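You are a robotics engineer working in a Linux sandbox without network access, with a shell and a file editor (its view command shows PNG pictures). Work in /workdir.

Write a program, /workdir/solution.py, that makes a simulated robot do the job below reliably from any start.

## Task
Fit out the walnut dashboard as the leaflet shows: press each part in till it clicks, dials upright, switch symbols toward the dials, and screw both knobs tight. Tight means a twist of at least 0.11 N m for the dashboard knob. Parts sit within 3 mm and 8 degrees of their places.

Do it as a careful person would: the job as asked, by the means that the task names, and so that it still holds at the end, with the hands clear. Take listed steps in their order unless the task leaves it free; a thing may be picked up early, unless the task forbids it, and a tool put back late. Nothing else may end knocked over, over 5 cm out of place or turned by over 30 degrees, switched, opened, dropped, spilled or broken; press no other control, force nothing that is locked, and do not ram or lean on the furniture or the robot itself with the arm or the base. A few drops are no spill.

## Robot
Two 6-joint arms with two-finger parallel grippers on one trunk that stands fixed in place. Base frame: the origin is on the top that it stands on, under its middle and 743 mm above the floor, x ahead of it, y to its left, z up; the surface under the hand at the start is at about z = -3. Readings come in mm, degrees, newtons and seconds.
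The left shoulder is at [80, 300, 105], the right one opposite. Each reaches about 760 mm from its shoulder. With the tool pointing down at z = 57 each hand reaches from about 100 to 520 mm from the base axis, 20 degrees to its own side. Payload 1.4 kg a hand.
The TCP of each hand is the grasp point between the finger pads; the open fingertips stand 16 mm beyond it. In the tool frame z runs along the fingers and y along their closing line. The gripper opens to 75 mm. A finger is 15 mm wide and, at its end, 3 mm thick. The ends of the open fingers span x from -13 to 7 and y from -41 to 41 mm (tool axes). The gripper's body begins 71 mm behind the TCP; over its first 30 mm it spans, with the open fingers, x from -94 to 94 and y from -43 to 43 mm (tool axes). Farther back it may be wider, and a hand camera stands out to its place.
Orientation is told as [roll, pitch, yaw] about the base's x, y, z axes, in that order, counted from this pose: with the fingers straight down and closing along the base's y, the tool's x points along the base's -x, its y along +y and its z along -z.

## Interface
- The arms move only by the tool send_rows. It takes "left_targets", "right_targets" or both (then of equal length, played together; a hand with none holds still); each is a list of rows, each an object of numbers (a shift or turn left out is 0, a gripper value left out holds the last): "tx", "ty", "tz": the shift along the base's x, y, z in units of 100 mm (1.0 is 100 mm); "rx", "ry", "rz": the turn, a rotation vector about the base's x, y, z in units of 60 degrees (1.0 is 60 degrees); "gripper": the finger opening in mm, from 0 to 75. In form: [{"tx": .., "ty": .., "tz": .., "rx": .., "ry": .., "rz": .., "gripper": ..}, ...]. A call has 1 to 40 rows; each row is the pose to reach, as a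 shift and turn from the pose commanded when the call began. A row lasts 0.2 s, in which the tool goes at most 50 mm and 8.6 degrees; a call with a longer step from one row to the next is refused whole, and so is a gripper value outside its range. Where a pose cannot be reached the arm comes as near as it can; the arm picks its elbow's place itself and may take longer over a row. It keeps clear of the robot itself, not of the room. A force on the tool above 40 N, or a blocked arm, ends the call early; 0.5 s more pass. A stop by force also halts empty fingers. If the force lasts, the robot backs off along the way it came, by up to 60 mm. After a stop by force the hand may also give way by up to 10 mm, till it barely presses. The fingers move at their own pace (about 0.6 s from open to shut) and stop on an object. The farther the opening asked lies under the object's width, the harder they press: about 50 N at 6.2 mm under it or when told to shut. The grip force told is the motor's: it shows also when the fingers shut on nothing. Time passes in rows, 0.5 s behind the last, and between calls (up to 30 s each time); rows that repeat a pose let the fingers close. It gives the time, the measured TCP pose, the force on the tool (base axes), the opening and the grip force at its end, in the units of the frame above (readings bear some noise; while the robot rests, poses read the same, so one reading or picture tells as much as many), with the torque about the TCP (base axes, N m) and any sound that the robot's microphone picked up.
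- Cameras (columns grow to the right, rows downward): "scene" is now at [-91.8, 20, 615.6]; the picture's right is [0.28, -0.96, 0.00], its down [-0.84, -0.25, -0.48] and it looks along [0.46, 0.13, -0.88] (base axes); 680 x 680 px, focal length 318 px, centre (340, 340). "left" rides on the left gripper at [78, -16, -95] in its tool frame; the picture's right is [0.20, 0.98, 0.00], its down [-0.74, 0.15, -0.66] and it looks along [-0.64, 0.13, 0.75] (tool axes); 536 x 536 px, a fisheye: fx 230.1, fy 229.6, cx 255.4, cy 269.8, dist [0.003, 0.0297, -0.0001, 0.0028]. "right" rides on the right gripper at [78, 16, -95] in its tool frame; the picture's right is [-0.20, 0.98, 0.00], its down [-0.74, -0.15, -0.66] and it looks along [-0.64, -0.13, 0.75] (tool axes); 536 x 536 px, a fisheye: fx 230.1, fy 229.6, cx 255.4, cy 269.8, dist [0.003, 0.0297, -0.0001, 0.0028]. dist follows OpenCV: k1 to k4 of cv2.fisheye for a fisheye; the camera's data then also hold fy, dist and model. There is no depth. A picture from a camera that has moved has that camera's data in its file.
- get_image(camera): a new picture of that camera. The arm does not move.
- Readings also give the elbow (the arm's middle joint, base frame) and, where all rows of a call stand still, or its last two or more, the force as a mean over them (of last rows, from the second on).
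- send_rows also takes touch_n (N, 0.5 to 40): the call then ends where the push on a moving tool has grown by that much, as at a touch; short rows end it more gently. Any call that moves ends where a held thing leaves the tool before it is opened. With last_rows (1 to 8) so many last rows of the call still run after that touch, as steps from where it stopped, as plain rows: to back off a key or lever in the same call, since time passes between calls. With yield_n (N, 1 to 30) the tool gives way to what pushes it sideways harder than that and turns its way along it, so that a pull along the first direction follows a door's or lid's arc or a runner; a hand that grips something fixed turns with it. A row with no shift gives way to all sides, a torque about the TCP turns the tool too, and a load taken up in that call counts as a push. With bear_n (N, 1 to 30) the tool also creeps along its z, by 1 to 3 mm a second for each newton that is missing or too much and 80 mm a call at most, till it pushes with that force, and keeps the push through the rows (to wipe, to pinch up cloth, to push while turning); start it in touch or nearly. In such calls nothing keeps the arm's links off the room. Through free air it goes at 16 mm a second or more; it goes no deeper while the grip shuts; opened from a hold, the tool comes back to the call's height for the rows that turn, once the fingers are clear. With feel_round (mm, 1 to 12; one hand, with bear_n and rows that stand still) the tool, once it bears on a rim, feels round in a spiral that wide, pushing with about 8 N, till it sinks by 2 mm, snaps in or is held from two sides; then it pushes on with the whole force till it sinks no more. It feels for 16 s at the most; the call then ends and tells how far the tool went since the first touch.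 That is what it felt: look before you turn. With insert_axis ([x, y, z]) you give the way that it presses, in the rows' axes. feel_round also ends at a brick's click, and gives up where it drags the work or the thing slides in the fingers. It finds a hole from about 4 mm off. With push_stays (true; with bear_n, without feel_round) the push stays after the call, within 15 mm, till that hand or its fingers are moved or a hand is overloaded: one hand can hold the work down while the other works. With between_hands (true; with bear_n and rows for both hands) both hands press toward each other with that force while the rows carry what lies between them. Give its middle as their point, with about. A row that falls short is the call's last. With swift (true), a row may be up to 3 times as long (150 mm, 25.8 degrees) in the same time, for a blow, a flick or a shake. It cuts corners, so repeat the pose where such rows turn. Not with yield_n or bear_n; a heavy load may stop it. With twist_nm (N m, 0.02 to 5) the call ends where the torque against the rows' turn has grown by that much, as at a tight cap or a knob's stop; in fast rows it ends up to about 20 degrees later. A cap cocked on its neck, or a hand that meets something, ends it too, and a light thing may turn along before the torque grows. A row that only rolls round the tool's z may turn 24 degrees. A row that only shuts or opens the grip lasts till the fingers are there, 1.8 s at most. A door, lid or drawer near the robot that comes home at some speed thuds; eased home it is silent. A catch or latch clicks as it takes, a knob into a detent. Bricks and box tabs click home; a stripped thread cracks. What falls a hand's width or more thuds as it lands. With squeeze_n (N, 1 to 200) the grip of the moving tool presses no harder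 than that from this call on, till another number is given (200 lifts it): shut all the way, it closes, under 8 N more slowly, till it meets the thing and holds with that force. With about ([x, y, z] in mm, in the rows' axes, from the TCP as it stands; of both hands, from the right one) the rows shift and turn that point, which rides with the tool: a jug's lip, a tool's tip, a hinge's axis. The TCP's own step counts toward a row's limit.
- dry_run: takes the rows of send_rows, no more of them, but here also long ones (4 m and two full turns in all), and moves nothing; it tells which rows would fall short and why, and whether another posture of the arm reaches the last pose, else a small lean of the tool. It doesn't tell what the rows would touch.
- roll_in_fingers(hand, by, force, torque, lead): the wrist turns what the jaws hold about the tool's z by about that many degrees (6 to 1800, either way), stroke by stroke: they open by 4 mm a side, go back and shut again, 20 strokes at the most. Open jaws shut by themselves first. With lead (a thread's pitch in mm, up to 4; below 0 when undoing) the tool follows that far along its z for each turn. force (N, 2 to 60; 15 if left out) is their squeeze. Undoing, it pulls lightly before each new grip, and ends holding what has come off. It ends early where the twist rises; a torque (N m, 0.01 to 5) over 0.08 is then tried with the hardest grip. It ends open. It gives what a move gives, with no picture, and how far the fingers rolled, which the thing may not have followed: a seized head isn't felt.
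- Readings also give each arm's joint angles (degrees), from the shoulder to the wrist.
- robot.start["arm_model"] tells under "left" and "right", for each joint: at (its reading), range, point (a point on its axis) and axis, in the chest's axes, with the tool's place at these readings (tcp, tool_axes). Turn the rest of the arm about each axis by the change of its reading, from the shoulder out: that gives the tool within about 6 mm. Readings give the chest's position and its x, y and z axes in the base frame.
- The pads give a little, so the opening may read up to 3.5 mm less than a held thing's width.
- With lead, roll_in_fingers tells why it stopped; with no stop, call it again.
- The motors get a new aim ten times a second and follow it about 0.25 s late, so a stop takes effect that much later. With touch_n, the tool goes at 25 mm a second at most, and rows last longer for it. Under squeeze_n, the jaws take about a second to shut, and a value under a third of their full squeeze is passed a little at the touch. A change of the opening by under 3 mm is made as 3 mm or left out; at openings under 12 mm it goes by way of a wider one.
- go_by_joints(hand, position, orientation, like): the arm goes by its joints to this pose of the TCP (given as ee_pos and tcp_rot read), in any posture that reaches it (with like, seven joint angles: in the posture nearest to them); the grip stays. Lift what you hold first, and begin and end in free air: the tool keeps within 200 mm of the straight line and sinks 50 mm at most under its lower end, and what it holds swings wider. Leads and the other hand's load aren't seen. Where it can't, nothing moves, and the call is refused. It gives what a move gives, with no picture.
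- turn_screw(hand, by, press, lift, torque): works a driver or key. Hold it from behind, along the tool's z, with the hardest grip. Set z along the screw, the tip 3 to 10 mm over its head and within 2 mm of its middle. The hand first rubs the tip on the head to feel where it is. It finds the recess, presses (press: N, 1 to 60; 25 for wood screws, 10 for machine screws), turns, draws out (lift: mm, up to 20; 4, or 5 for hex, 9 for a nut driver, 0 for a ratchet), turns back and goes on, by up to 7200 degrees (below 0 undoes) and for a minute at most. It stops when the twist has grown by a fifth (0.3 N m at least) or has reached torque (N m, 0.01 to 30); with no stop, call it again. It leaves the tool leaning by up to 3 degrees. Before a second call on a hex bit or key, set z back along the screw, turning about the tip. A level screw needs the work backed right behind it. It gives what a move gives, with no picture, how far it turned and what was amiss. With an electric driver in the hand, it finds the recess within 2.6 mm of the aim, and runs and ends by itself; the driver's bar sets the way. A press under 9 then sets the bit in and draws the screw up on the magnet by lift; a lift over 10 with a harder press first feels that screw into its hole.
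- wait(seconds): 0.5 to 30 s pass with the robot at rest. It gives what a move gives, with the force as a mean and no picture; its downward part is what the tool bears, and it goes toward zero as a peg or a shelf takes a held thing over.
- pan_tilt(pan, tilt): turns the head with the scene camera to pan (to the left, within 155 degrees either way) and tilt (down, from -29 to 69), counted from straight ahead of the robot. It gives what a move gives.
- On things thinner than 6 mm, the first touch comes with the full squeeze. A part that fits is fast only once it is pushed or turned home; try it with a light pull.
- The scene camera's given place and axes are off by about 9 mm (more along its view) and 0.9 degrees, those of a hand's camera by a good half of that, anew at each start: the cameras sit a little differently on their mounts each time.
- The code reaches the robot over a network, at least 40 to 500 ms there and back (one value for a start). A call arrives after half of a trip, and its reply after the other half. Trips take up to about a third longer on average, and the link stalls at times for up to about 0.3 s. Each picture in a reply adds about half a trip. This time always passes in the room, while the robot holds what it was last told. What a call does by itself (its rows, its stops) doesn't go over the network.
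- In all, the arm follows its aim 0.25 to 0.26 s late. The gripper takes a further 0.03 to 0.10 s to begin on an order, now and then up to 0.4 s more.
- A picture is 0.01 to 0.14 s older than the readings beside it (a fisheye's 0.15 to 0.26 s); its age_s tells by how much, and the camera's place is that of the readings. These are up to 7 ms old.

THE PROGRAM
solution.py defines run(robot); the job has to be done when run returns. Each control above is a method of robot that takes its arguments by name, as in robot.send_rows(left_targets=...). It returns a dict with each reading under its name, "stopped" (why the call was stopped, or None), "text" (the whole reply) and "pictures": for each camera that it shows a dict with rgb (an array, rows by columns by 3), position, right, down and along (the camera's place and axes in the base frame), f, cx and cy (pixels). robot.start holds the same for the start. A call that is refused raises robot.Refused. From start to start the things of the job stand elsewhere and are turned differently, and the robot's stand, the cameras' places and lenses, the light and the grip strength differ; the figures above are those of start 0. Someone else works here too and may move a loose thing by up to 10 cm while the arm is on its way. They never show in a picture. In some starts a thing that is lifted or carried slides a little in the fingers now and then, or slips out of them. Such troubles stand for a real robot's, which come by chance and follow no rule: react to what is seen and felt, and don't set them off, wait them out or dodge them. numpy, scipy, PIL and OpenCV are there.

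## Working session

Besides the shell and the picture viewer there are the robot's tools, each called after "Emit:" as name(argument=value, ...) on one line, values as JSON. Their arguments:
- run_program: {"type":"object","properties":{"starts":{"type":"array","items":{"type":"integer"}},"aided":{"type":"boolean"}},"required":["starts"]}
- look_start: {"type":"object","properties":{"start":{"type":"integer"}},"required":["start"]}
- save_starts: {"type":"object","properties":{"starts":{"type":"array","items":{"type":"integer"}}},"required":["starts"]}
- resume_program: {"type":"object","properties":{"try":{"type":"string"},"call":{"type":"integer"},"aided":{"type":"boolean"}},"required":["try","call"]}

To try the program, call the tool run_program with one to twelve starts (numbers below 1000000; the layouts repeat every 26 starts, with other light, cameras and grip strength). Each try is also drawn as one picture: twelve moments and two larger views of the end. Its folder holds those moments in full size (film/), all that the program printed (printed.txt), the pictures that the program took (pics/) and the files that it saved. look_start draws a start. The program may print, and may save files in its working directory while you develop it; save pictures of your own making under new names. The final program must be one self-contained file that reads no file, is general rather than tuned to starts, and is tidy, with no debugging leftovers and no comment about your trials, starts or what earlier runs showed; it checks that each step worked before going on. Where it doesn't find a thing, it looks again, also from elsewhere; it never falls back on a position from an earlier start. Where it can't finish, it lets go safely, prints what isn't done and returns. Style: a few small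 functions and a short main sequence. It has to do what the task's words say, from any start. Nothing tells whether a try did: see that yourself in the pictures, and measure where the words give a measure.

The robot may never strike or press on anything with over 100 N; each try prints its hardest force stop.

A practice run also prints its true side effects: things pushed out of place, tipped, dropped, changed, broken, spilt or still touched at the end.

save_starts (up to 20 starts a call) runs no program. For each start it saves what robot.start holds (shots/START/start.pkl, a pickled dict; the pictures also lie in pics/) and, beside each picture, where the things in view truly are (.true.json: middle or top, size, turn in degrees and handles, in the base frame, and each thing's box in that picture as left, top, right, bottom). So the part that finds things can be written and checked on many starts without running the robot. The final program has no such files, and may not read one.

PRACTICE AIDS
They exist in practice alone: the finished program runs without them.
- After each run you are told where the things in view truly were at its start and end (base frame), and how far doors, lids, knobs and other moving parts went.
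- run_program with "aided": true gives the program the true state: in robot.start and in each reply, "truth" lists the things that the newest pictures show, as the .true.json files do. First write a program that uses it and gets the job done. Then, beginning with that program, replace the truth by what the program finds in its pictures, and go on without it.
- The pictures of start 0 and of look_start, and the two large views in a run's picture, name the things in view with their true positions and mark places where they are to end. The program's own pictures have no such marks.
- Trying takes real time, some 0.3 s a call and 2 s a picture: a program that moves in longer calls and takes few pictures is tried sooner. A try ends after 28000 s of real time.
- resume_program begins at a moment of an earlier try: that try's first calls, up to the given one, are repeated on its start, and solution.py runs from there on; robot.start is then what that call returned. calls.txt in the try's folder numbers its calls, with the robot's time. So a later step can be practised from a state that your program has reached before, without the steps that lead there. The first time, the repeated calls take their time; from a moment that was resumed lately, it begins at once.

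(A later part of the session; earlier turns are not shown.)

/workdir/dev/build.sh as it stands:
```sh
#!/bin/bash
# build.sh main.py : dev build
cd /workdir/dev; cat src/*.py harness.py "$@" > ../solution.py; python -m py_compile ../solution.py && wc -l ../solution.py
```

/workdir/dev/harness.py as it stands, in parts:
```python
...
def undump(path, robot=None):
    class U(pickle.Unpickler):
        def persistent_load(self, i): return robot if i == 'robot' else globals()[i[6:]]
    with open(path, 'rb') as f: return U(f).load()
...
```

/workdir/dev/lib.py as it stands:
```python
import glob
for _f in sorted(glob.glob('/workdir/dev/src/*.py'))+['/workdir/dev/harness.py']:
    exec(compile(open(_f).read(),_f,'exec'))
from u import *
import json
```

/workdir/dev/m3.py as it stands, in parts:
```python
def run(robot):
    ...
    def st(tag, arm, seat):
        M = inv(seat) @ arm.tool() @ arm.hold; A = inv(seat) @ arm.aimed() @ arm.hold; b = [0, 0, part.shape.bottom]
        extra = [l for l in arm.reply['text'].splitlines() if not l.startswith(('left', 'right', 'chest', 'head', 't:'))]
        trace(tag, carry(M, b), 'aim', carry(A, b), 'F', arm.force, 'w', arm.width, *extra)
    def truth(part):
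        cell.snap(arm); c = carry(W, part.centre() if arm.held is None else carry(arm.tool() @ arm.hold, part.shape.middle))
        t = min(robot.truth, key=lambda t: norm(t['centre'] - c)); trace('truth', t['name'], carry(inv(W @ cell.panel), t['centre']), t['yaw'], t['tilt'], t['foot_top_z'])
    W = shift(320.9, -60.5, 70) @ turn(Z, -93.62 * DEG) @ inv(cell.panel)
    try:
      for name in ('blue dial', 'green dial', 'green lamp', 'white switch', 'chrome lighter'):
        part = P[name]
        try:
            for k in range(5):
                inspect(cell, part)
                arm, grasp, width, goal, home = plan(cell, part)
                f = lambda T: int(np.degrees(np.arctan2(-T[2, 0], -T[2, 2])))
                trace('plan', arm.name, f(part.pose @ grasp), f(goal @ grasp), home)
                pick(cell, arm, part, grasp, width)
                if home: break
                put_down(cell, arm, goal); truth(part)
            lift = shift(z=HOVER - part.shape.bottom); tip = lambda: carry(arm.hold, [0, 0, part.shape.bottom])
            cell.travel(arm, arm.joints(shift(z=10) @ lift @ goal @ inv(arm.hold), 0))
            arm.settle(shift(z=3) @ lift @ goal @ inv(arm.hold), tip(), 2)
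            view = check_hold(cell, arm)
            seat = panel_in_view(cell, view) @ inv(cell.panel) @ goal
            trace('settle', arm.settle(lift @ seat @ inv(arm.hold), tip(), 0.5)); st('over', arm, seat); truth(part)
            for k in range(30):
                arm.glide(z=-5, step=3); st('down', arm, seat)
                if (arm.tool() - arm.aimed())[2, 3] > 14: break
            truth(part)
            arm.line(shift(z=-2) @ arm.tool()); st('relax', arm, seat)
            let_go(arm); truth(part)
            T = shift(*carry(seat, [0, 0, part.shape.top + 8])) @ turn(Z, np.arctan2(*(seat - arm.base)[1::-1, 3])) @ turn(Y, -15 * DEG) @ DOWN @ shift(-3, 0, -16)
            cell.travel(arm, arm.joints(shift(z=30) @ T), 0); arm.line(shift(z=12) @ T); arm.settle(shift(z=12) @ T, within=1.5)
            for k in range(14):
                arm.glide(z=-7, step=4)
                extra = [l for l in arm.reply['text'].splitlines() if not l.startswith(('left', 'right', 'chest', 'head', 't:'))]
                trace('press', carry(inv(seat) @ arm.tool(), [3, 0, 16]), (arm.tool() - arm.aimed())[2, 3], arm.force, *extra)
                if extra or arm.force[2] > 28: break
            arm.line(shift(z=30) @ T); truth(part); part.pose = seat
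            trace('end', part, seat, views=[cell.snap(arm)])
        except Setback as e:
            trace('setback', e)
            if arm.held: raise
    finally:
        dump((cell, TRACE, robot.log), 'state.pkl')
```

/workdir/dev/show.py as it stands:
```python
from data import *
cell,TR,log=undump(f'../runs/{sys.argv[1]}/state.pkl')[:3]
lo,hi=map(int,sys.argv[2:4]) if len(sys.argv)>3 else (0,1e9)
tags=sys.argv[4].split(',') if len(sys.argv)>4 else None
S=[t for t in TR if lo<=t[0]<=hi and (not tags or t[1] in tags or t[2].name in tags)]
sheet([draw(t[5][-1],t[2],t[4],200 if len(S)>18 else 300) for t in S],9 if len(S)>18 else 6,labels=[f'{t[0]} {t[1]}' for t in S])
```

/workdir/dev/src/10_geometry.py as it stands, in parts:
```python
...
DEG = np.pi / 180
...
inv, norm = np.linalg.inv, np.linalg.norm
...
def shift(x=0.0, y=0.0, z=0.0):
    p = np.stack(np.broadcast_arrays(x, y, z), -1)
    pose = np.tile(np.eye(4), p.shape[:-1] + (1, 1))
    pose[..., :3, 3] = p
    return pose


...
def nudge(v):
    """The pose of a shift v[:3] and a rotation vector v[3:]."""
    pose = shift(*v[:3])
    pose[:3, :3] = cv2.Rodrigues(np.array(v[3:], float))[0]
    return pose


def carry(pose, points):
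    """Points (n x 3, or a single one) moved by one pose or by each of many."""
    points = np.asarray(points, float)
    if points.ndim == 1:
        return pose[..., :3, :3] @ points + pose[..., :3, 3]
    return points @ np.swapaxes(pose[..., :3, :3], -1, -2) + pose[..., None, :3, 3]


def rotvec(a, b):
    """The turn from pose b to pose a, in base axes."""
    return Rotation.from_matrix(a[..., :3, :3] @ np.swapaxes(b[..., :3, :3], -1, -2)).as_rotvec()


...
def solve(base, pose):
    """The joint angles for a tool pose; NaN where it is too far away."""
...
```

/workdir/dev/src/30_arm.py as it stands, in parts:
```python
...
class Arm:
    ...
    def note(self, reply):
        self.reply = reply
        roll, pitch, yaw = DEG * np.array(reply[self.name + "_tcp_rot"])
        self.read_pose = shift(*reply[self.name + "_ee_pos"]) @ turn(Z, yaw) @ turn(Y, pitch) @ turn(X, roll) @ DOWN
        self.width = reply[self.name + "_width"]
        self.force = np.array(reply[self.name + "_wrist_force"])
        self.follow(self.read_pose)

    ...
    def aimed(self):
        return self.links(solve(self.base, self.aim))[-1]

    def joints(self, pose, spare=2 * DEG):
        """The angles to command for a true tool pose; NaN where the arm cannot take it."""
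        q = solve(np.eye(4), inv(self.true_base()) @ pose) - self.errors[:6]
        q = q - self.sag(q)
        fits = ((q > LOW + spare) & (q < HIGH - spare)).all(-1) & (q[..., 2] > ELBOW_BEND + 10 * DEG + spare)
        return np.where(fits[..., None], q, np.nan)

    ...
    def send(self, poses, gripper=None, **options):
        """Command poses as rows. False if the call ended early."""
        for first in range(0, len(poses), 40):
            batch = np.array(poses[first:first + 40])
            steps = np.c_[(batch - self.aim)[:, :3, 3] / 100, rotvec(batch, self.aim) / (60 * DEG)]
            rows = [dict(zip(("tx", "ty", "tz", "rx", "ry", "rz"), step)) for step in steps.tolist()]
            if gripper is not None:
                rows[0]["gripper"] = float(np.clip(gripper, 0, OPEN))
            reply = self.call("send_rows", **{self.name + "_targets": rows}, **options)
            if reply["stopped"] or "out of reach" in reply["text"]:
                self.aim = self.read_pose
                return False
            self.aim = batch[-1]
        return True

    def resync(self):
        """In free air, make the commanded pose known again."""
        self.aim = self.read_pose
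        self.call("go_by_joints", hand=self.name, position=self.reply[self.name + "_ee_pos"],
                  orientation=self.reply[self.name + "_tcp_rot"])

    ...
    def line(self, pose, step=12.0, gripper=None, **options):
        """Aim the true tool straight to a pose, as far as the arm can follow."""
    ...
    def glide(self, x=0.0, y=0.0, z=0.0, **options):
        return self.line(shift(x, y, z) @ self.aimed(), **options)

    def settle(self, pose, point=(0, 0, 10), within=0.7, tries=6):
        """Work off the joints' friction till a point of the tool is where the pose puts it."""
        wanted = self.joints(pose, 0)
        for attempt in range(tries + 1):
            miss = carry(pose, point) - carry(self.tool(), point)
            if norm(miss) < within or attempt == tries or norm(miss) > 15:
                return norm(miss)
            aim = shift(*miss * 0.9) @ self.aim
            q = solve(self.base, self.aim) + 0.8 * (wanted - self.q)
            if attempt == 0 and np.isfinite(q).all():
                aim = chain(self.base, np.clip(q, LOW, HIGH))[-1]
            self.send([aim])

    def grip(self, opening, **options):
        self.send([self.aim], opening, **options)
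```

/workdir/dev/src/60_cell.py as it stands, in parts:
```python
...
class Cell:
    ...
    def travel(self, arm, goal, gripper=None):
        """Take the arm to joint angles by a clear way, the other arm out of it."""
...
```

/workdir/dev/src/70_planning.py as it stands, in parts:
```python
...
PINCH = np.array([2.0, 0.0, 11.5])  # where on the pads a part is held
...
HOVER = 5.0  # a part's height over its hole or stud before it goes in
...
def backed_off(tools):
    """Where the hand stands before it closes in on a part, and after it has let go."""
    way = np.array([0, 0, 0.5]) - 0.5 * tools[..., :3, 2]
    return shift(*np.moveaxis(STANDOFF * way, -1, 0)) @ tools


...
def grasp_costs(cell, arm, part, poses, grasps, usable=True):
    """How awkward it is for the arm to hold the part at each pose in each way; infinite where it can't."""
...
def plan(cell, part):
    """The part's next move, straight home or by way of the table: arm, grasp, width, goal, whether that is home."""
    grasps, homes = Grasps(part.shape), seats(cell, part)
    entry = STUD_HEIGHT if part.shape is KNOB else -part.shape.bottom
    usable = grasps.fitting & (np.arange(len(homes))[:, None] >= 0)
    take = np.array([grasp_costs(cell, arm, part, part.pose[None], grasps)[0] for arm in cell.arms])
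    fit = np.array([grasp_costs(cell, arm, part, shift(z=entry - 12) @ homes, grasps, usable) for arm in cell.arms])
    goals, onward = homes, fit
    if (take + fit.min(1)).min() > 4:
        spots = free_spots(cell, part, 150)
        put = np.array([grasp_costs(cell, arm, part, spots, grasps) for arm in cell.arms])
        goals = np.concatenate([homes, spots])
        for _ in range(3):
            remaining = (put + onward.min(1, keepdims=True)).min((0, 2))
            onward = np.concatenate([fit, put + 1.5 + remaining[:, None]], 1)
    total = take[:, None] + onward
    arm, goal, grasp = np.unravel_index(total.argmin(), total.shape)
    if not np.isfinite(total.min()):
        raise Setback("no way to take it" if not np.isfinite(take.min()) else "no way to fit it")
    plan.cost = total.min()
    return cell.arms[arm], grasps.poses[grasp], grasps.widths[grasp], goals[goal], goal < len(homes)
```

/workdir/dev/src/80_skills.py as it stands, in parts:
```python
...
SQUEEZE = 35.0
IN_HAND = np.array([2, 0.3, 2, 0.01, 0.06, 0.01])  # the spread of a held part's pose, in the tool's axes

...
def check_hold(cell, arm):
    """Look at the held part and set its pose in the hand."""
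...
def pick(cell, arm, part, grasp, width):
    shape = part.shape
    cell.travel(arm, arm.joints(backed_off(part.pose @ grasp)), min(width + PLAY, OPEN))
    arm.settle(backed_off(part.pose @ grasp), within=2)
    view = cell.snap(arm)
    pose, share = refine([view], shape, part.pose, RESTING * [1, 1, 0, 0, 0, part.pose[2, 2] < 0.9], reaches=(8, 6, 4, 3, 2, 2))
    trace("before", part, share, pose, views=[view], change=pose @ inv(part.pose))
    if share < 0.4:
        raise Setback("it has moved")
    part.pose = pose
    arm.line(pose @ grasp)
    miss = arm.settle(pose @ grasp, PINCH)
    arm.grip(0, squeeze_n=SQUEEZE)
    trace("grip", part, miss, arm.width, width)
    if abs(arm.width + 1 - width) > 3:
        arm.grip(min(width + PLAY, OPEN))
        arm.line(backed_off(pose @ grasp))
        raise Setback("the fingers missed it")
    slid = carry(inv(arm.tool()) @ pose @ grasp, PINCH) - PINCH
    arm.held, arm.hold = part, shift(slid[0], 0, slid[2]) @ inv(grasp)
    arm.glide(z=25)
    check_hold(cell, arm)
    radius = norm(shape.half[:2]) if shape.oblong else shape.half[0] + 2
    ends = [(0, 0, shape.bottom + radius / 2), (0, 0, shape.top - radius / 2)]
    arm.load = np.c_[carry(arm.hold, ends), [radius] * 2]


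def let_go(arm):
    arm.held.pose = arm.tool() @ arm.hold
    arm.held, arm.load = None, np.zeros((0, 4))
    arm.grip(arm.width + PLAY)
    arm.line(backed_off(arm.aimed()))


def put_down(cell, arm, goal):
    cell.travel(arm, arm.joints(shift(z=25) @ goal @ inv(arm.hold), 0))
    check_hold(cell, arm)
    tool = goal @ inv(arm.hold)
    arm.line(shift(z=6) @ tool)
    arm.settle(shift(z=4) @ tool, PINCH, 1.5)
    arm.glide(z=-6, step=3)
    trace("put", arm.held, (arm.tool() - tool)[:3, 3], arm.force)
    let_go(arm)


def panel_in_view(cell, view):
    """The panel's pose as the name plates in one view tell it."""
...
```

Emit:
resume_program(try="007_start5", call=149, aided=true)

```text
start 5: the program crashed; ended at 469 s after 194 calls; force stops 0; side effects: dash lights is still touched; picture: runs/009_start5/film.png
truly, at the start (base frame, mm): oil dial gauge middle [130.0, 42.0, 20.0], turned 60.0 degrees; water dial gauge middle [283.0, 306.0, 20.0], turned 33.0 degrees; fuel dial gauge middle [417.0, 265.0, 20.0], turned 86.0 degrees; amps dial gauge middle [472.0, 15.0, 20.0], turned 79.0 degrees; air vent middle [182.0, 211.0, 20.0], turned 103.0 degrees; air vent middle [342.0, 406.0, 20.0], turned 40.0 degrees; lights switch middle [287.0, -432.0, 10.0], turned -22.0 degrees; wipers switch middle [175.0, -331.0, 10.0], turned -69.0 degrees; hazard switch middle [313.0, -543.0, 10.0], turned 175.0 degrees; fan switch middle [567.0, -343.0, 10.0], turned -154.0 degrees; fog switch middle [122.0, -449.0, 10.0], turned -75.0 degrees; green warning lamp middle [565.0, -416.0, 8.0], turned -125.0 degrees; red warning lamp middle [392.0, -584.0, 8.0], turned 93.0 degrees; blue warning lamp middle [447.0, -575.0, 8.0], turned -172.0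 degrees; cigar lighter middle [138.0, -530.0, 11.0], turned -34.0 degrees; dashboard knob middle [178.0, -430.0, 11.0], turned -95.0 degrees
truly, at the end (base frame, mm): oil dial gauge middle [130.0, 42.0, 20.0], turned 60.0 degrees; water dial gauge middle [377.0, -26.0, 59.0], turned -92.0 degrees; fuel dial gauge middle [372.0, -102.0, 60.0], turned -94.0 degrees; amps dial gauge middle [472.0, 15.0, 20.0], turned 79.0 degrees; air vent middle [182.0, 211.0, 20.0], turned 103.0 degrees; air vent middle [342.0, 406.0, 20.0], turned 40.0 degrees; lights switch middle [286.0, -430.0, 32.0], turned -23.0 degrees; wipers switch middle [175.0, -331.0, 10.0], turned -69.0 degrees; hazard switch middle [313.0, -543.0, 10.0], turned 175.0 degrees; fan switch middle [567.0, -343.0, 10.0], turned -154.0 degrees; fog switch middle [122.0, -449.0, 10.0], turned -75.0 degrees; green warning lamp middle [319.0, -10.0, 68.0], turned -166.0 degrees; blue warning lamp middle [447.0, -575.0, 8.0], turned -172.0 degrees; cigar lighter middle [138.0, -530.0, 11.0], turned -34.0 degrees; dashboard knob middle [178.0, -430.0, 11.0], turned -95.0 degrees; dashboard knob middle [500.0, -328.0, 11.0], turned -80.0 degrees
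Traceback (most recent call last):
  File "solution.py", line 1260, in run
    put_down(cell, arm, goal); truth(part)
    ~~~~~~~~^^^^^^^^^^^^^^^^^
  File "solution.py", line 1151, in put_down
    cell.travel(arm, arm.joints(shift(z=25) @ goal @ inv(arm.hold), 0))
    ~~~~~~~~~~~^^^^^^^^^^^^^^^^^^^^^^^^^^^^^^^^^^^^^^^^^^^^^^^^^^^^^^^^
  File "solution.py", line 844, in travel
    raise Setback("no clear way")
<run_path>.Setback: no clear way
```

```bash
cd /workdir/dev && d=$(ls ../runs | tail -1) && echo $d && cut -c1-170 ../runs/$d/trace.txt | tr -s ' ' | head -150; python show.py $d
```

```text
009_start5
3 inspect blue dial 0.58 [279.2 309.2 19.8] tilt 0
3 facing blue dial 1.20 [279.2 309.2 19.8] tilt 0
3 plan left 16 16 True
5 before blue dial 0.78 [279.3 309.1 19.8] tilt 0 moved [ 0.1 -0.1 0. ] [0. 0. 0.]
13 grip blue dial 0.36 57.00 58.00
15 hold blue dial 0.68 [277.9 308.6 43.5] tilt 1 moved [ 0.4 0.8 -1. ] [ 0.6 0.3 -0.2]
18 hold blue dial 0.76 [376.6 -22.8 98.7] tilt 2 moved [-0.7 0.3 2.3] [ 0.3 1.3 -0.1]
18 panel 11 [ 0.84 -0.01 -0.29 0.04 -0.27 0.32]
24 settle 1.20
24 over [-0.02 -0.51 3.93] aim [1.45 1.59 9.54] F [-2. 2. -2.9] w 57.00
25 truth water dial gauge [-37.97 53.81 28. ] -93.00 1 [75.0, 121.0]
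26 down [-0.17 -0.3 -1.77] aim [1.43 1.57 4.55] F [ 2.6 -1.3 0.5] w 57.00
27 down [-0.17 -0.04 -5.96] aim [ 1.41 1.55 -0.44] F [ 4.2 -3.5 1.2] w 57.00
28 down [ -0.45 -0.32 -11.29] aim [ 1.39 1.52 -5.44] F [ 2.7 -2.3 0.7] w 57.00
29 down [ -0.36 -0.03 -16.28] aim [ 1.37 1.5 -10.43] F [ 1.5 -1. -0.3] w 57.00
30 down [ -0.47 -0.15 -21.88] aim [ 1.35 1.48 -15.43] F [ 0.6 0. -0.8] w 57.00
31 down [ -0.26 -0.3 -27.39] aim [ 1.32 1.46 -20.43] F [ 1.5 -1.6 -0.6] w 57.00
32 down [ -0.33 0.11 -31.91] aim [ 1.3 1.43 -25.42] F [ 1.2 -1.5 0. ] w 57.00
33 down [ 0.07 0.23 -33.35] aim [ 1.28 1.41 -30.42] F [ 2.9 -2.1 3.5] w 57.00
34 down [ 0.06 0.51 -33.25] aim [ 1.26 1.39 -35.42] F [ 3. -3.3 3. ] w 57.00
35 down [ 0.24 0.74 -33.9 ] aim [ 1.24 1.36 -40.42] F [ 1.6 -0.2 4.4] w 57.00
36 down [ 0.54 0.75 -34.06] aim [ 1.21 1.34 -45.43] F [0.5 0.2 5.1] w 57.00
37 down [ 0.84 0.92 -34.49] aim [ 1.19 1.32 -50.43] F [0. 1. 9.] w 57.00
38 truth water dial gauge [-37.97 53.81 -10. ] -93.00 3 [37.0, 84.0]
39 relax [ 0.99 0.31 -33.54] aim [ 0.93 0.14 -36.33] F [-2.4 2.1 1.4] w 57.00
42 truth water dial gauge [-37.97 53.81 -10. ] -92.00 0 [38.0, 82.0]
46 press [ 1.11 0.24 21.72] -2.86 [ 2.5 -2.2 0.4]
47 press [ 1.2 0.48 15.87] -1.72 [ 4.7 -4.4 1.4]
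48 press [ 1.25 0.64 12.08] 1.47 [ 1.4 -1.6 2.4]
49 press [ 1.28 0.68 11.59] 7.97 [ 1.3 -1.1 4.6]
50 press [ 1.35 0.75 10.71] 14.08 [ 0.5 -1. 7.4]
51 press [ 1.33 0.74 10.33] 20.68 [ 0.1 1.1 10.4]
52 press [ 1.31 0.73 10.01] 27.33 [-0.4 0.9 10.5]
53 press [1.24 0.67 9.54] 33.84 [-1. 0.5 11.9]
54 press [1.28 0.73 8.99] 40.29 [-1.3 1.1 15.4]
55 press [1.27 0.79 8.69] 46.97 [-2.5 3.2 17.3]
56 press [1.06 0.59 7.55] 52.82 [-1.7 2.3 18.3] heard: snap
58 truth water dial gauge [-37.97 53.81 -11. ] -92.00 0 [37.0, 81.0]
59 end blue dial [377.5 -22. 57.5] tilt 0
62 inspect green dial 0.57 [412.9 267.8 19.8] tilt 0
62 facing green dial 1.21 [412.9 267.8 19.8] tilt 0
62 plan left 28 28 True
65 before green dial 0.73 [413. 268.1 19.8] tilt 0 moved [0.1 0.3 0. ] [ 0. 0. -0.]
73 grip green dial 0.67 57.00 58.00
75 hold green dial 0.74 [410.9 269.1 36.7] tilt 1 moved [-0.7 0.9 0.9] [ 0.6 1.6 -0.4]
82 hold green dial 0.73 [371.8 -98.2 98.1] tilt 1 moved [-0.1 0.2 0.2] [ 0.3 0.1 -0.2]
82 panel 8 [-0.38 -1.08 0.19 -0.03 -0.01 -0.48]
88 settle 3.67
88 over [0.93 1.24 8.33] aim [ 3.65 3.6 12.62] F [-1.7 1.3 -2.6] w 57.00
89 truth fuel dial gauge [39.13 54.68 32. ] -93.00 2 [79.0, 126.0]
90 down [-0.2 0.35 0.69] aim [3.63 3.58 7.63] F [ 4. -4.4 0. ] w 57.00
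91 down [-0.27 0.69 -3.21] aim [3.61 3.56 2.63] F [ 2. -1.4 1.6] w 57.00
92 down [ -1.33 0.69 -11.38] aim [ 3.59 3.54 -2.36] F [-3. 3.2 -3.5] w 57.00
93 down [ -1.1 1.32 -17.2 ] aim [ 3.57 3.52 -7.35] F [-2.8 1.6 -1.6] w 57.00
94 down [ -0.87 1.51 -20.23] aim [ 3.55 3.5 -12.35] F [ 4. -4. 0.] w 57.00
95 down [ -1.12 1.64 -26.82] aim [ 3.53 3.49 -17.34] F [-0.6 -0.5 -1.5] w 57.00
96 down [ -0.86 1.3 -32.24] aim [ 3.51 3.47 -22.34] F [ 1.5 -0.9 -1.2] w 57.00
97 down [ -0.4 1.78 -32.41] aim [ 3.49 3.45 -27.34] F [ 3.3 -3.5 2. ] w 57.00
98 down [ -0.41 1.52 -33.05] aim [ 3.47 3.43 -32.34] F [ 3.6 -1.9 2. ] w 57.00
99 down [ 0.58 0.68 -33.4 ] aim [ 3.45 3.41 -37.34] F [ 1.8 -0.1 4.6] w 57.00
100 down [ 1.2 0.2 -33.54] aim [ 3.43 3.39 -42.35] F [ 0.9 -0.6 3.1] w 57.00
101 down [ 1.55 0.21 -33.78] aim [ 3.41 3.37 -47.35] F [1.8 0.1 6.2] w 57.00
102 down [ 2.18 -0.39 -34.29] aim [ 3.39 3.35 -52.36] F [1.5 0.4 8.4] w 57.00
103 truth fuel dial gauge [38.13 54.62 -9. ] -93.00 3 [37.0, 85.0]
104 relax [ 2.1 -0.66 -33.1 ] aim [ 2.28 -1.05 -36.08] F [ 0.9 -2.4 1.2] w 57.00
107 truth fuel dial gauge [ 38.19 53.62 -10. ] -94.00 0 [38.0, 82.0]
107 setback no clear way
111 inspect green lamp 0.66 [ 570.2 -411.1 6.8] tilt 79
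111 plan right -17 -17 False
116 before green lamp 0.76 [ 569.6 -410.7 6.8] tilt 79 moved [-0.6 0.4 -0. ] [ 0. -0. -3.7]
124 grip green lamp 1.46 17.80 18.80
126 hold green lamp 0.98 [ 567.7 -410.5 28.4] tilt 84 moved [-0.9 0. 0.3] [-0. -5. 0.]
128 hold green lamp 0.97 [ 221.2 -563.5 33.7] tilt 80 moved [-0.2 0.1 0.1] [-0. -0.8 0. ]
131 put green lamp [ 0.02 0.04 -1.18] [0.4 0.1 1.8]
134 truth green warning lamp [508.37 -76.96 -63. ] -162.00 79 [-8.0, 22.0]
137 inspect green lamp 0.69 [ 218.6 -563.9 6.8] tilt 79
137 plan right -26 52 True
139 before green lamp 0.78 [ 215.9 -564.7 6.8] tilt 79 moved [-2.7 -0.8 -0. ] [-0. -0. -0.6]
143 grip green lamp 0.27 17.60 18.80
145 hold green lamp 0.92 [ 213.4 -562.3 27.3] tilt 75 moved [-1.4 0. -0.5] [ 0. -3.4 -0. ]
148 hold green lamp 0.96 [318.7 -7.5 95.7] tilt 1 moved [-0.4 -0. 0.9] [ 0. 0.5 -0.1]
148 panel 4 [-1.25 0.47 -0.48 0.18 0.33 0.08]
154 settle 0.97
154 over [-0.02 0.77 5.64] aim [ 1.06 -0.54 7.57] F [-0.1 1.1 -0.3] w 17.80
155 truth green warning lamp [-51.09 -8.14 25. ] -170.00 4 [76.0, 113.0]
156 down [0.43 0.4 3.3 ] aim [ 1.05 -0.56 2.56] F [0. 1.1 0.8] w 17.80
157 down [ 1.43 0.93 -0.52] aim [ 1.04 -0.57 -2.45] F [-0.5 1. 1. ] w 17.80
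158 down [ 2.82 1.3 -1.78] aim [ 1.03 -0.59 -7.47] F [ 0.1 -0.4 1.1] w 17.80
159 down [ 4.75 -0.34 -4.08] aim [ 1.01 -0.6 -12.48] F [-0.5 0. 0.8] w 17.80
160 down [ 4.25 -0.52 -11.81] aim [ 1. -0.62 -17.5 ] F [0.3 0.3 1. ] w 17.80
161 down [ 4.03 -0.72 -16.47] aim [ 0.99 -0.64 -22.52] F [ 0.7 -0.2 -0.4] w 17.80
162 down [ 4.22 -0.87 -18.1 ] aim [ 0.98 -0.65 -27.54] F [-1.7 -2.1 5.4] w 17.80
163 down [ 4.48 -1.52 -18.35] aim [ 0.96 -0.67 -32.55] F [-4. -1.4 8.7] w 17.80
164 down [ 4.85 -1.94 -18.7 ] aim [ 0.95 -0.68 -37.57] F [-8.7 -4.7 10.5] w 17.80
165 truth green warning lamp [-50.34 -4.09 1. ] -170.00 4 [53.0, 90.0]
166 relax [ 4.52 -1.99 -17.83] aim [ 4.95 -2.03 -20.47] F [-1.4 -1.2 2.9] w 17.80
169 truth green warning lamp [-50.28 -5.08 -1. ] -166.00 0 [52.0, 87.0]
176 press [-0.05 -0.61 27.12] -1.21 [0.8 0.9 0.9]
177 press [-0.28 -0.79 20.2 ] -1.13 [0.5 1.2 0.3]
178 press [-0.05 -0.66 17.8 ] 3.46 [ 0. -0.1 2.1]
179 press [ 0.22 -0.82 17.42] 10.07 [ 0.7 -0.1 5.8]
180 press [ 0.13 -0.77 16.94] 16.58 [-0.2 -0.2 9.1]
181 press [-0.19 -0.67 15.8 ] 22.43 [ 1.1 -0.1 10.5] heard: snap
183 truth green warning lamp [-50.28 -5.08 -2. ] -166.00 0 [51.0, 86.0]
184 end green lamp [317. -6.5 65.9] tilt 0
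187 inspect white switch 0.75 [ 292.2 -430.9 9.8] tilt 84
187 plan right 36 -47 False
189 before white switch 0.87 [ 292.5 -430.6 9.8] tilt 84 moved [0.3 0.3 0. ] [-0. -0. 0.9]
192 grip white switch 0.18 33.20 33.40
194 hold white switch 0.91 [ 291.9 -429.6 32.8] tilt 83 moved [-1.5 0. 0.2] [-0.1 0.2 0.1]
194 setback no clear way
```

```bash
cd /workdir/dev && cat > jt.py <<'EOF'
from data import *
cell,TR,log=undump(f'../runs/{sys.argv[1]}/state.pkl')[:3]
aim={a.name:a.aim for a in cell.arms}; R=[]
for n,name,k,r in log[::-1]:
    for a in cell.arms:
        if a.name+'_targets' in k:
            a.q=None; a.note(r); R.append((n,a.name,len(k[a.name+'_targets']),solve(a.base,aim[a.name])/DEG,a.q/DEG,r['t']))
            w=k[a.name+'_targets'][-1]; P=nudge(np.r_[0,0,0,-np.array([w['rx'],w['ry'],w['rz']])*60*DEG])@aim[a.name]; P[:3,3]=aim[a.name][:3,3]-100*np.array([w['tx'],w['ty'],w['tz']]); aim[a.name]=P
R=R[::-1]
for p,x in zip(R,R[1:]):
    if any(int(a)<=x[0]<=int(b) for a,b in zip(sys.argv[2::2],sys.argv[3::2])): print(x[0],x[2],f'{x[5]-p[5]:.1f}','cmd',x[3]-p[3],'mov',x[4]-p[4],'err',x[4]-x[3])
EOF
python jt.py 009_start5 17 32 77 96 117 123 149 156 | sed 's/\[ /[/g' | tr -s ' '
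```

```text
17 1 0.8 cmd [-0.21 -0.48 1.59 -1.39 -0.2 -0.29] mov [-0.21 0.07 0.54 -0.51 -0. -0.19] err [0.14 0.6 -0.48 0.62 0.45 0.44]
19 1 0.9 cmd [0.04 -2.42 4.51 -3.62 -0.22 -0.14] mov [0.04 -1.77 4.52 -3.29 -0.38 -0.4 ] err [0.14 1.25 -0.47 0.94 0.29 0.18]
20 1 0.8 cmd [-0.02 0.87 -2.29 1.42 -0.01 -0.01] mov [-0.06 -0.02 -2.23 1.12 0.08 0.01] err [0.1 0.37 -0.41 0.64 0.38 0.21]
21 1 0.7 cmd [0.06 -0.82 2.58 -1.75 0.02 0.05] mov [-0.01 -0.07 2.67 -1.6 -0.17 -0.09] err [0.03 1.11 -0.32 0.79 0.19 0.07]
22 1 0.8 cmd [-0.02 0.77 -2.39 1.62 -0.01 -0.02] mov [-0.04 0.09 -2.17 1.24 -0. 0.06] err [0.01 0.44 -0.1 0.42 0.2 0.15]
23 1 0.8 cmd [0.03 -0.61 1.74 -1.13 0.01 0.03] mov [0.06 -0.26 1.52 -0.92 0.09 -0. ] err [0.04 0.78 -0.32 0.63 0.28 0.12]
24 1 0.7 cmd [0.06 0.15 -0.52 0.37 0.02 0.05] mov [-0. 0.12 -0.26 0.23 -0.03 0.01] err [-0.02 0.75 -0.06 0.49 0.23 0.07]
26 2 1.1 cmd [-0.01 -0.3 1.64 -1.33 -0. -0.01] mov [-0.02 -0.16 1.57 -1.32 -0.07 -0.11] err [-0.03 0.89 -0.13 0.5 0.16 -0.02]
27 2 1.0 cmd [-0.01 -0.26 1.57 -1.3 -0. -0.01] mov [0.07 0.01 0.94 -0.85 -0.01 0.08] err [0.05 1.16 -0.76 0.96 0.16 0.07]
28 2 0.9 cmd [-0.01 -0.22 1.5 -1.27 -0. -0.01] mov [-0.1 -0.49 2.02 -1.64 -0. -0.1 ] err [-0.03 0.89 -0.24 0.6 0.16 -0.03]
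29 2 1.0 cmd [-0.01 -0.19 1.44 -1.25 -0. -0.01] mov [-0.01 0.06 1.04 -0.99 0. 0.1 ] err [-0.03 1.13 -0.64 0.86 0.17 0.08]
30 2 1.0 cmd [-0.01 -0.15 1.38 -1.22 -0. -0.01] mov [-0.03 -0.06 1.36 -1.21 -0.04 -0.02] err [-0.04 1.23 -0.65 0.87 0.13 0.08]
31 2 0.9 cmd [-0.01 -0.12 1.33 -1.2 -0. -0.01] mov [0.09 -0.07 1.36 -1.26 0.09 -0.01] err [0.05 1.28 -0.62 0.81 0.23 0.08]
32 2 1.0 cmd [-0.01 -0.09 1.28 -1.18 -0. -0.01] mov [-0.03 -0.17 1.32 -1.27 -0.08 -0.04] err [0.03 1.2 -0.59 0.73 0.16 0.05]
77 1 0.8 cmd [-0.18 -0.08 1.09 -1.46 0.26 -0.14] mov [-0.24 0.86 -0.18 -0.17 0.07 -0.17] err [0.03 0.34 0.21 0.98 -0.52 0.14]
78 1 0.8 cmd [-0.09 1.08 -2.22 1.11 -0.04 -0.09] mov [-0.14 1.18 -2.47 0.49 -0.1 -0.27] err [-0.02 0.44 -0.05 0.36 -0.58 -0.04]
79 1 0.7 cmd [0.03 -1.38 2.56 -1.17 0.02 0.03] mov [0.11 -0.78 2.53 -0.93 0.12 0.16] err [0.05 1.04 -0.07 0.59 -0.48 0.08]
80 1 0.8 cmd [0.06 0.88 -2.59 1.72 0.03 0.06] mov [0.05 -0.03 -1.85 1.11 -0.05 -0. ] err [0.04 0.12 0.67 -0.02 -0.56 0.02]
81 1 0.8 cmd [0.06 -0.62 1.9 -1.26 0.02 0.05] mov [-0.02 -0.18 1.49 -0.9 -0.03 -0.1 ] err [-0.03 0.56 0.26 0.35 -0.61 -0.13]
83 1 0.8 cmd [-0.02 -1.47 2.95 -2.42 0.01 0.13] mov [0.08 -1.28 3.01 -2.28 0.34 0.27] err [0.07 0.75 0.32 0.48 -0.28 0.01]
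84 1 0.9 cmd [0.04 0.45 -1.09 0.66 0.02 0.04] mov [-0.01 0.03 -0.67 0.22 0.01 -0.09] err [0.03 0.33 0.73 0.04 -0.29 -0.13]
85 1 0.7 cmd [0.06 -0.31 0.86 -0.52 0.03 0.06] mov [0.01 -0.05 0.45 -0.24 0.01 0.07] err [-0.03 0.59 0.32 0.33 -0.3 -0.12]
86 1 0.8 cmd [0.06 0. -0.03 0.05 0.03 0.05] mov [-0.02 -0.3 0.68 -0.27 -0.04 -0.05] err [-0.1 0.29 1.03 0.01 -0.37 -0.23]
87 1 0.8 cmd [0.04 0.49 -1.04 0.57 0.02 0.04] mov [0.11 -0.01 -0.32 0.22 0.04 0.05] err [-0.03 -0.21 1.76 -0.34 -0.35 -0.22]
88 1 0.7 cmd [-0.03 0.24 -0.28 0.03 -0.02 -0.03] mov [-0.03 0.02 -0.52 -0.09 0. -0.01] err [-0.03 -0.43 1.52 -0.46 -0.33 -0.2 ]
90 2 1.1 cmd [-0.01 -0.44 1.92 -1.48 -0. -0.01] mov [-0.05 -0.04 1.68 -1.06 0. 0.03] err [-0.07 -0.03 1.28 -0.04 -0.32 -0.16]
91 2 1.0 cmd [-0.01 -0.38 1.8 -1.42 -0. -0.01] mov [0.08 -0.04 0.93 -0.78 -0.03 0.11] err [0.02 0.32 0.41 0.6 -0.35 -0.03]
92 2 0.9 cmd [-0.01 -0.33 1.7 -1.38 -0. -0.01] mov [0.06 -0.3 2.32 -1.77 -0.04 -0.02] err [0.09 0.34 1.03 0.21 -0.39 -0.04]
93 2 1.0 cmd [-0.01 -0.28 1.61 -1.34 -0. -0.01] mov [0.02 -0.07 1.45 -1.37 0.01 0.02] err [0.12 0.55 0.86 0.17 -0.37 -0.01]
94 2 1.0 cmd [-0.01 -0.23 1.53 -1.3 -0. -0.01] mov [-0.01 -0.22 1.1 -1. 0.03 0.02] err [0.12 0.57 0.43 0.48 -0.34 0.03]
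95 2 1.0 cmd [-0.01 -0.19 1.46 -1.27 -0. -0.01] mov [-0.05 -0.06 1.58 -1.42 -0.06 -0.09] err [0.08 0.69 0.55 0.33 -0.39 -0.05]
96 2 1.0 cmd [-0.01 -0.15 1.39 -1.24 -0. -0.01] mov [-0. -0.14 1.49 -1.36 0.14 -0.01] err [0.09 0.7 0.65 0.21 -0.25 -0.05]
117 3 1.3 cmd [ 0.38 -4.72 16.98 -13.92 0.46 4.18] mov [ 0.3 -4.09 16.06 -13.21 -0.02 3.71] err [-0.31 0.85 -0.88 0.6 -0.23 -0.74]
118 1 0.8 cmd [0.34 -0.68 0.71 -0.48 0.18 0.59] mov [0.53 -0.95 1.3 -0.81 0.27 1.04] err [-0.12 0.58 -0.29 0.27 -0.14 -0.3 ]
119 1 0.7 cmd [-0.09 0.27 -0.74 0.5 -0. -0.09] mov [-0.07 0.1 -0.39 0.31 -0. -0.08] err [-0.1 0.41 0.06 0.08 -0.14 -0.28]
120 1 0.8 cmd [-0.09 0.23 -0.49 0.29 -0. -0.09] mov [-0.05 0.04 -0.71 0.38 -0.03 -0.06] err [-0.06 0.22 -0.15 0.18 -0.17 -0.25]
121 1 0.8 cmd [-0.1 -0.17 0.87 -0.67 -0. -0.1 ] mov [-0.05 -0.01 0.07 -0.24 0.05 0.01] err [-0.01 0.38 -0.95 0.6 -0.12 -0.13]
122 1 0.7 cmd [-0.09 -0.39 1.25 -0.83 -0. -0.09] mov [-0.07 -0.21 1.37 -0.76 0.01 0.01] err [0.01 0.56 -0.83 0.66 -0.11 -0.03]
123 1 0.8 cmd [-0.06 0.28 -0.92 0.66 -0. -0.07] mov [-0.12 0.07 -0.34 0.37 -0.02 -0.05] err [-0.05 0.35 -0.24 0.37 -0.13 -0.01]
149 1 0.9 cmd [0.43 -0.22 1.16 -1.41 0.47 0.17] mov [0.72 0.03 0.78 -1.29 0.54 0.21] err [-0.03 -0.11 -0.01 -0.14 0.14 -0.06]
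150 1 0.8 cmd [0.02 -0.29 0.62 -0.32 0.01 0.01] mov [0.1 -0.02 0.75 -0.28 -0. 0.07] err [0.06 0.16 0.12 -0.1 0.13 -0.01]
151 1 0.7 cmd [-0.1 -0. -0.53 0.51 -0.07 -0.08] mov [-0.06 0.08 -0.15 0.28 -0.01 0.02] err [0.1 0.25 0.5 -0.32 0.19 0.1 ]
152 1 0.8 cmd [-0.11 0.07 -0.65 0.55 -0.08 -0.08] mov [-0.14 -0.06 -0.65 0.49 0.01 -0.03] err [0.06 0.12 0.5 -0.38 0.27 0.15]
153 1 0.8 cmd [-0.11 -0.03 0.19 -0.19 -0.08 -0.09] mov [0.01 0.01 0.02 -0.05 -0.06 -0.07] err [0.19 0.16 0.33 -0.25 0.29 0.17]
154 1 0.7 cmd [-0.14 -0.06 0.19 -0.17 -0.09 -0.1 ] mov [-0.01 -0. -0. 0.03 0.06 0.07] err [0.31 0.21 0.14 -0.05 0.44 0.35]
156 2 1.1 cmd [0.01 0.3 0.89 -1.19 0.01 0.01] mov [-0.03 0.05 0.63 -0.9 0.02 -0.02] err [0.28 -0.04 -0.12 0.24 0.45 0.32]
```

View /workdir/v/a.png

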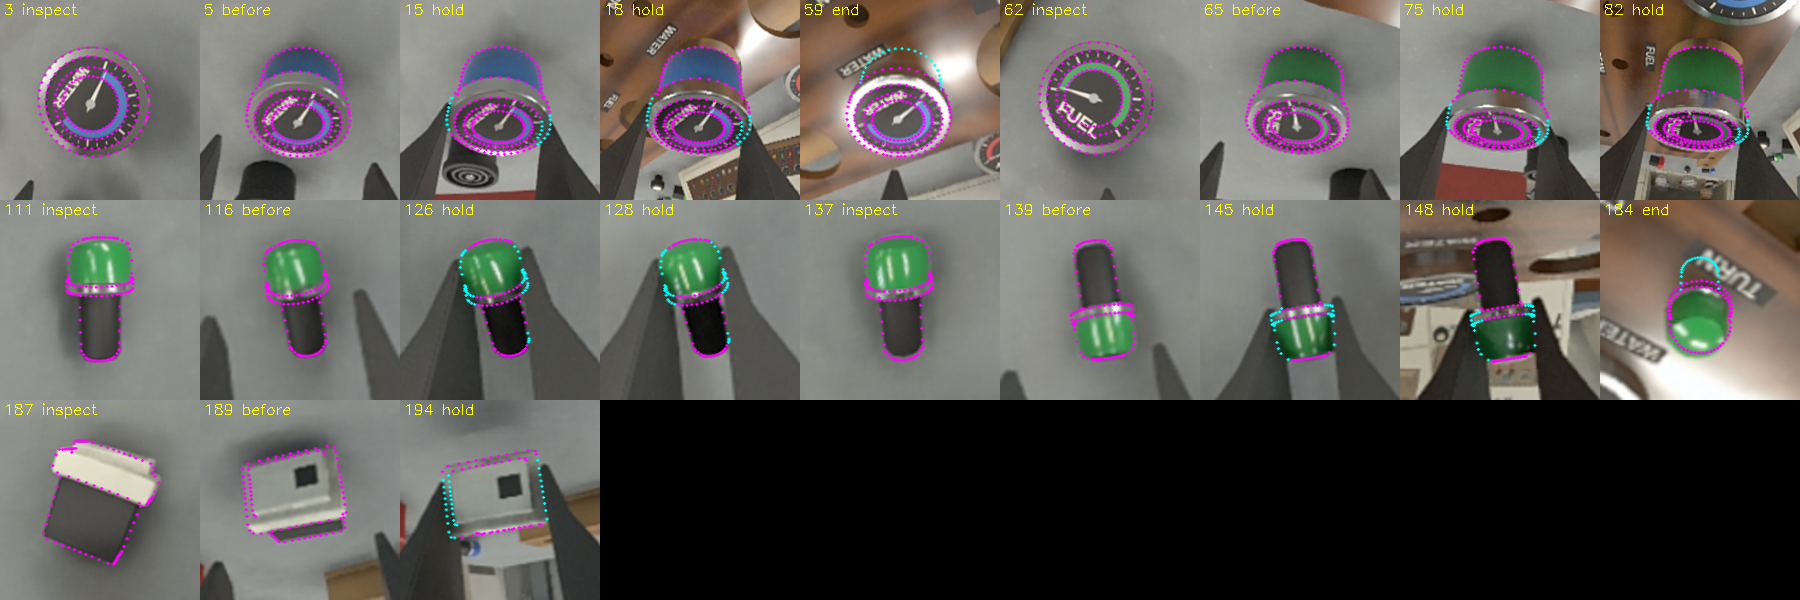

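```bash
cd /workdir/dev && python - <<'EOF'
p='src/30_arm.py'; s=open(p).read()
a=s.index('    def settle'); b=s.index('    def grip')
s=s[:a]+'''    def settle(self, pose, point, within, tries=6):
        """Work off the joints' friction till a point of the tool is where the pose puts it, within (aside, high)."""
        for attempt in range(tries + 1):
            tool = self.tool()
            miss, twist = carry(pose, point) - carry(tool, point), rotvec(pose, tool)
            off = np.array([norm(miss[:2]), abs(miss[2])]) > within
            if attempt == tries or norm(miss) > 20 or not (off.any() or norm(twist) > 1 * DEG):
                return miss
            pivot = shift(*carry(self.aimed(), point))
            self.line(pivot @ nudge(np.r_[miss * [0.8, 0.8, 0.55], 0.7 * twist]) @ inv(pivot) @ self.aimed())

'''+s[b:]
s=s.replace('''        """Command poses as rows. False if the call ended early."""
''','''        """Command poses as rows, and a moment to come to rest. False if the call ended early."""
        poses = [*poses, poses[-1], poses[-1]]
''')
open(p,'w').write(s)
p='src/80_skills.py'; s=open(p).read()
s=s.replace("    arm.settle(backed_off(part.pose @ grasp), within=2)\n","    arm.settle(backed_off(part.pose @ grasp), PINCH, (2, 5))\n")
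s=s.replace('''    arm.line(pose @ grasp)
    miss = arm.settle(pose @ grasp, PINCH)
''','''    arm.line(shift(z=3) @ pose @ grasp @ inv(arm.tool()) @ arm.aimed())
    miss = arm.settle(pose @ grasp, PINCH, (0.8, 1))
''')
s=s.replace('''    arm.glide(z=25)
    check_hold(cell, arm)
''','''    arm.line(backed_off(pose @ grasp))
    check_hold(cell, arm)
''')
s=s.replace("IN_HAND = np.array([2, 0.3, 2, 0.01, 0.06, 0.01])","IN_HAND = np.array([1, 0.5, 1, 0.005, 0.005, 0.005])")
s=s.replace("arm.joints(shift(z=25) @ goal @ inv(arm.hold), 0)","arm.joints(backed_off(goal @ inv(arm.hold)), 0)").replace("arm.settle(shift(z=4) @ tool, PINCH, 1.5)","arm.settle(shift(z=4) @ tool, PINCH, (4, 2))")
open(p,'w').write(s)
p='src/70_planning.py'; s=open(p).read()
s=s.replace("    fit = np.array([grasp_costs(cell, arm, part, shift(z=entry - 12) @ homes, grasps, usable) for arm in cell.arms])",
"""    over = shift(z=entry + 3 * HOVER) @ homes[:, None] @ grasps.poses
    fit = np.array([grasp_costs(cell, arm, part, shift(z=entry - 12) @ homes, grasps,
                                grasps.fitting & np.isfinite(arm.joints(over)[..., 0])) for arm in cell.arms])""")
s=s.replace("    usable = grasps.fitting & (np.arange(len(homes))[:, None] >= 0)\n","")
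open(p,'w').write(s)
s=open('m3.py').read()
a=s.index("            lift = shift("); b=s.index("            arm.line(shift(z=-2) @ arm.tool())")
s=s[:a]+'''            lift = shift(z=HOVER - part.shape.bottom); tip = lambda: carry(arm.hold, [0, 0, part.shape.bottom])
            cell.travel(arm, arm.joints(shift(z=10) @ lift @ goal @ inv(arm.hold), 0))
            for off in [(1, 0), (0, -1), (-2, 0), (0, 2), (3, 0), (0, -3), (-4, 0), 'feel', (0, 0)]:
                feel = off == 'feel'
                if feel: off = (3, 2)
                arm.settle(shift(*off, 3) @ lift @ goal @ inv(arm.hold), tip(), (1.5, 3))
                view = check_hold(cell, arm)
                seat = panel_in_view(cell, view) @ inv(cell.panel) @ goal
                arm.settle(shift(*off) @ lift @ seat @ inv(arm.hold), tip(), (0.4, 2.5)); st(f'OVER {off}', arm, seat); truth(part)
                A = arm.aimed()
                if feel:
                    arm.glide(z=-7, step=3)
                    arm.send([arm.aim], bear_n=8, feel_round=6, insert_axis=[0, 0, -1]); st('felt', arm, seat); truth(part)
                    break
                arm.glide(z=-19, step=3); st('down', arm, seat); truth(part)
                arm.line(A)
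            arm.aim = arm.read_pose; let_go(arm); arm.resync(); truth(part); part.pose = seat
            continue
'''+s[b:]
s=s.replace("('blue dial', 'green dial', 'green lamp', 'white switch', 'chrome lighter')","('white switch', 'blue dial', 'chrome lighter', 'red lamp')")
s=s.replace("M = inv(seat) @ arm.tool() @ arm.hold; A = inv(seat) @ arm.aimed() @ arm.hold;","seat = shift(*(seat - cell.panel)[:3, 3]) @ cell.panel; M = inv(seat) @ arm.tool() @ arm.hold; A = inv(seat) @ arm.aimed() @ arm.hold;")
s=s.replace("t['name'], carry(inv(W @ cell.panel), t['centre']), t['yaw'], t['tilt'], t['foot_top_z']","(carry(inv(W @ cell.panel), t['centre']) - [*part.place, 0]).round(1), t['yaw'], t['tilt']")
open('m4.py','w').write(s)
EOF
./build.sh m4.py
```

```text
1294 ../solution.py
```

Emit:
resume_program(try="007_start5", call=149, aided=true)

```text
start 5: the program ran to its end; ended at 789 s after 418 calls; force stops 0; side effects: none; picture: runs/010_start5/film.png
truly, at the start (base frame, mm): oil dial gauge middle [130.0, 42.0, 20.0], turned 60.0 degrees; water dial gauge middle [283.0, 306.0, 20.0], turned 33.0 degrees; fuel dial gauge middle [417.0, 265.0, 20.0], turned 86.0 degrees; amps dial gauge middle [472.0, 15.0, 20.0], turned 79.0 degrees; air vent middle [182.0, 211.0, 20.0], turned 103.0 degrees; air vent middle [342.0, 406.0, 20.0], turned 40.0 degrees; lights switch middle [287.0, -432.0, 10.0], turned -22.0 degrees; wipers switch middle [175.0, -331.0, 10.0], turned -69.0 degrees; hazard switch middle [313.0, -543.0, 10.0], turned 175.0 degrees; fan switch middle [567.0, -343.0, 10.0], turned -154.0 degrees; fog switch middle [122.0, -449.0, 10.0], turned -75.0 degrees; green warning lamp middle [565.0, -416.0, 8.0], turned -125.0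 degrees; red warning lamp middle [392.0, -584.0, 8.0], turned 93.0 degrees; blue warning lamp middle [447.0, -575.0, 8.0], turned -172.0 degrees; cigar lighter middle [138.0, -530.0, 11.0], turned -34.0 degrees; dashboard knob middle [178.0, -430.0, 11.0], turned -95.0 degrees
truly, at the end (base frame, mm): oil dial gauge middle [130.0, 42.0, 20.0], turned 60.0 degrees; water dial gauge middle [374.0, -28.0, 84.0], turned -91.0 degrees; fuel dial gauge middle [417.0, 265.0, 20.0], turned 86.0 degrees; amps dial gauge middle [472.0, 15.0, 20.0], turned 79.0 degrees; air vent middle [182.0, 211.0, 20.0], turned 103.0 degrees; air vent middle [342.0, 406.0, 20.0], turned 40.0 degrees; lights switch middle [282.0, 47.0, 89.0], turned -93.0 degrees; wipers switch middle [175.0, -331.0, 10.0], turned -69.0 degrees; fan switch middle [567.0, -343.0, 10.0], turned -154.0 degrees; fog switch middle [122.0, -449.0, 10.0], turned -75.0 degrees; green warning lamp middle [565.0, -416.0, 8.0], turned -125.0 degrees; red warning lamp middle [326.0, -57.0, 78.0], turned 179.0 degrees; blue warning lamp middle [447.0, -575.0, 8.0], turned -172.0 degrees; cigar lighter middle [271.0, -245.0, 85.0], turned -81.0 degrees; dashboard knob middle [178.0, -430.0, 11.0], turned -95.0 degrees; dashboard knob middle [500.0, -328.0, 11.0], turned -80.0 degrees
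```

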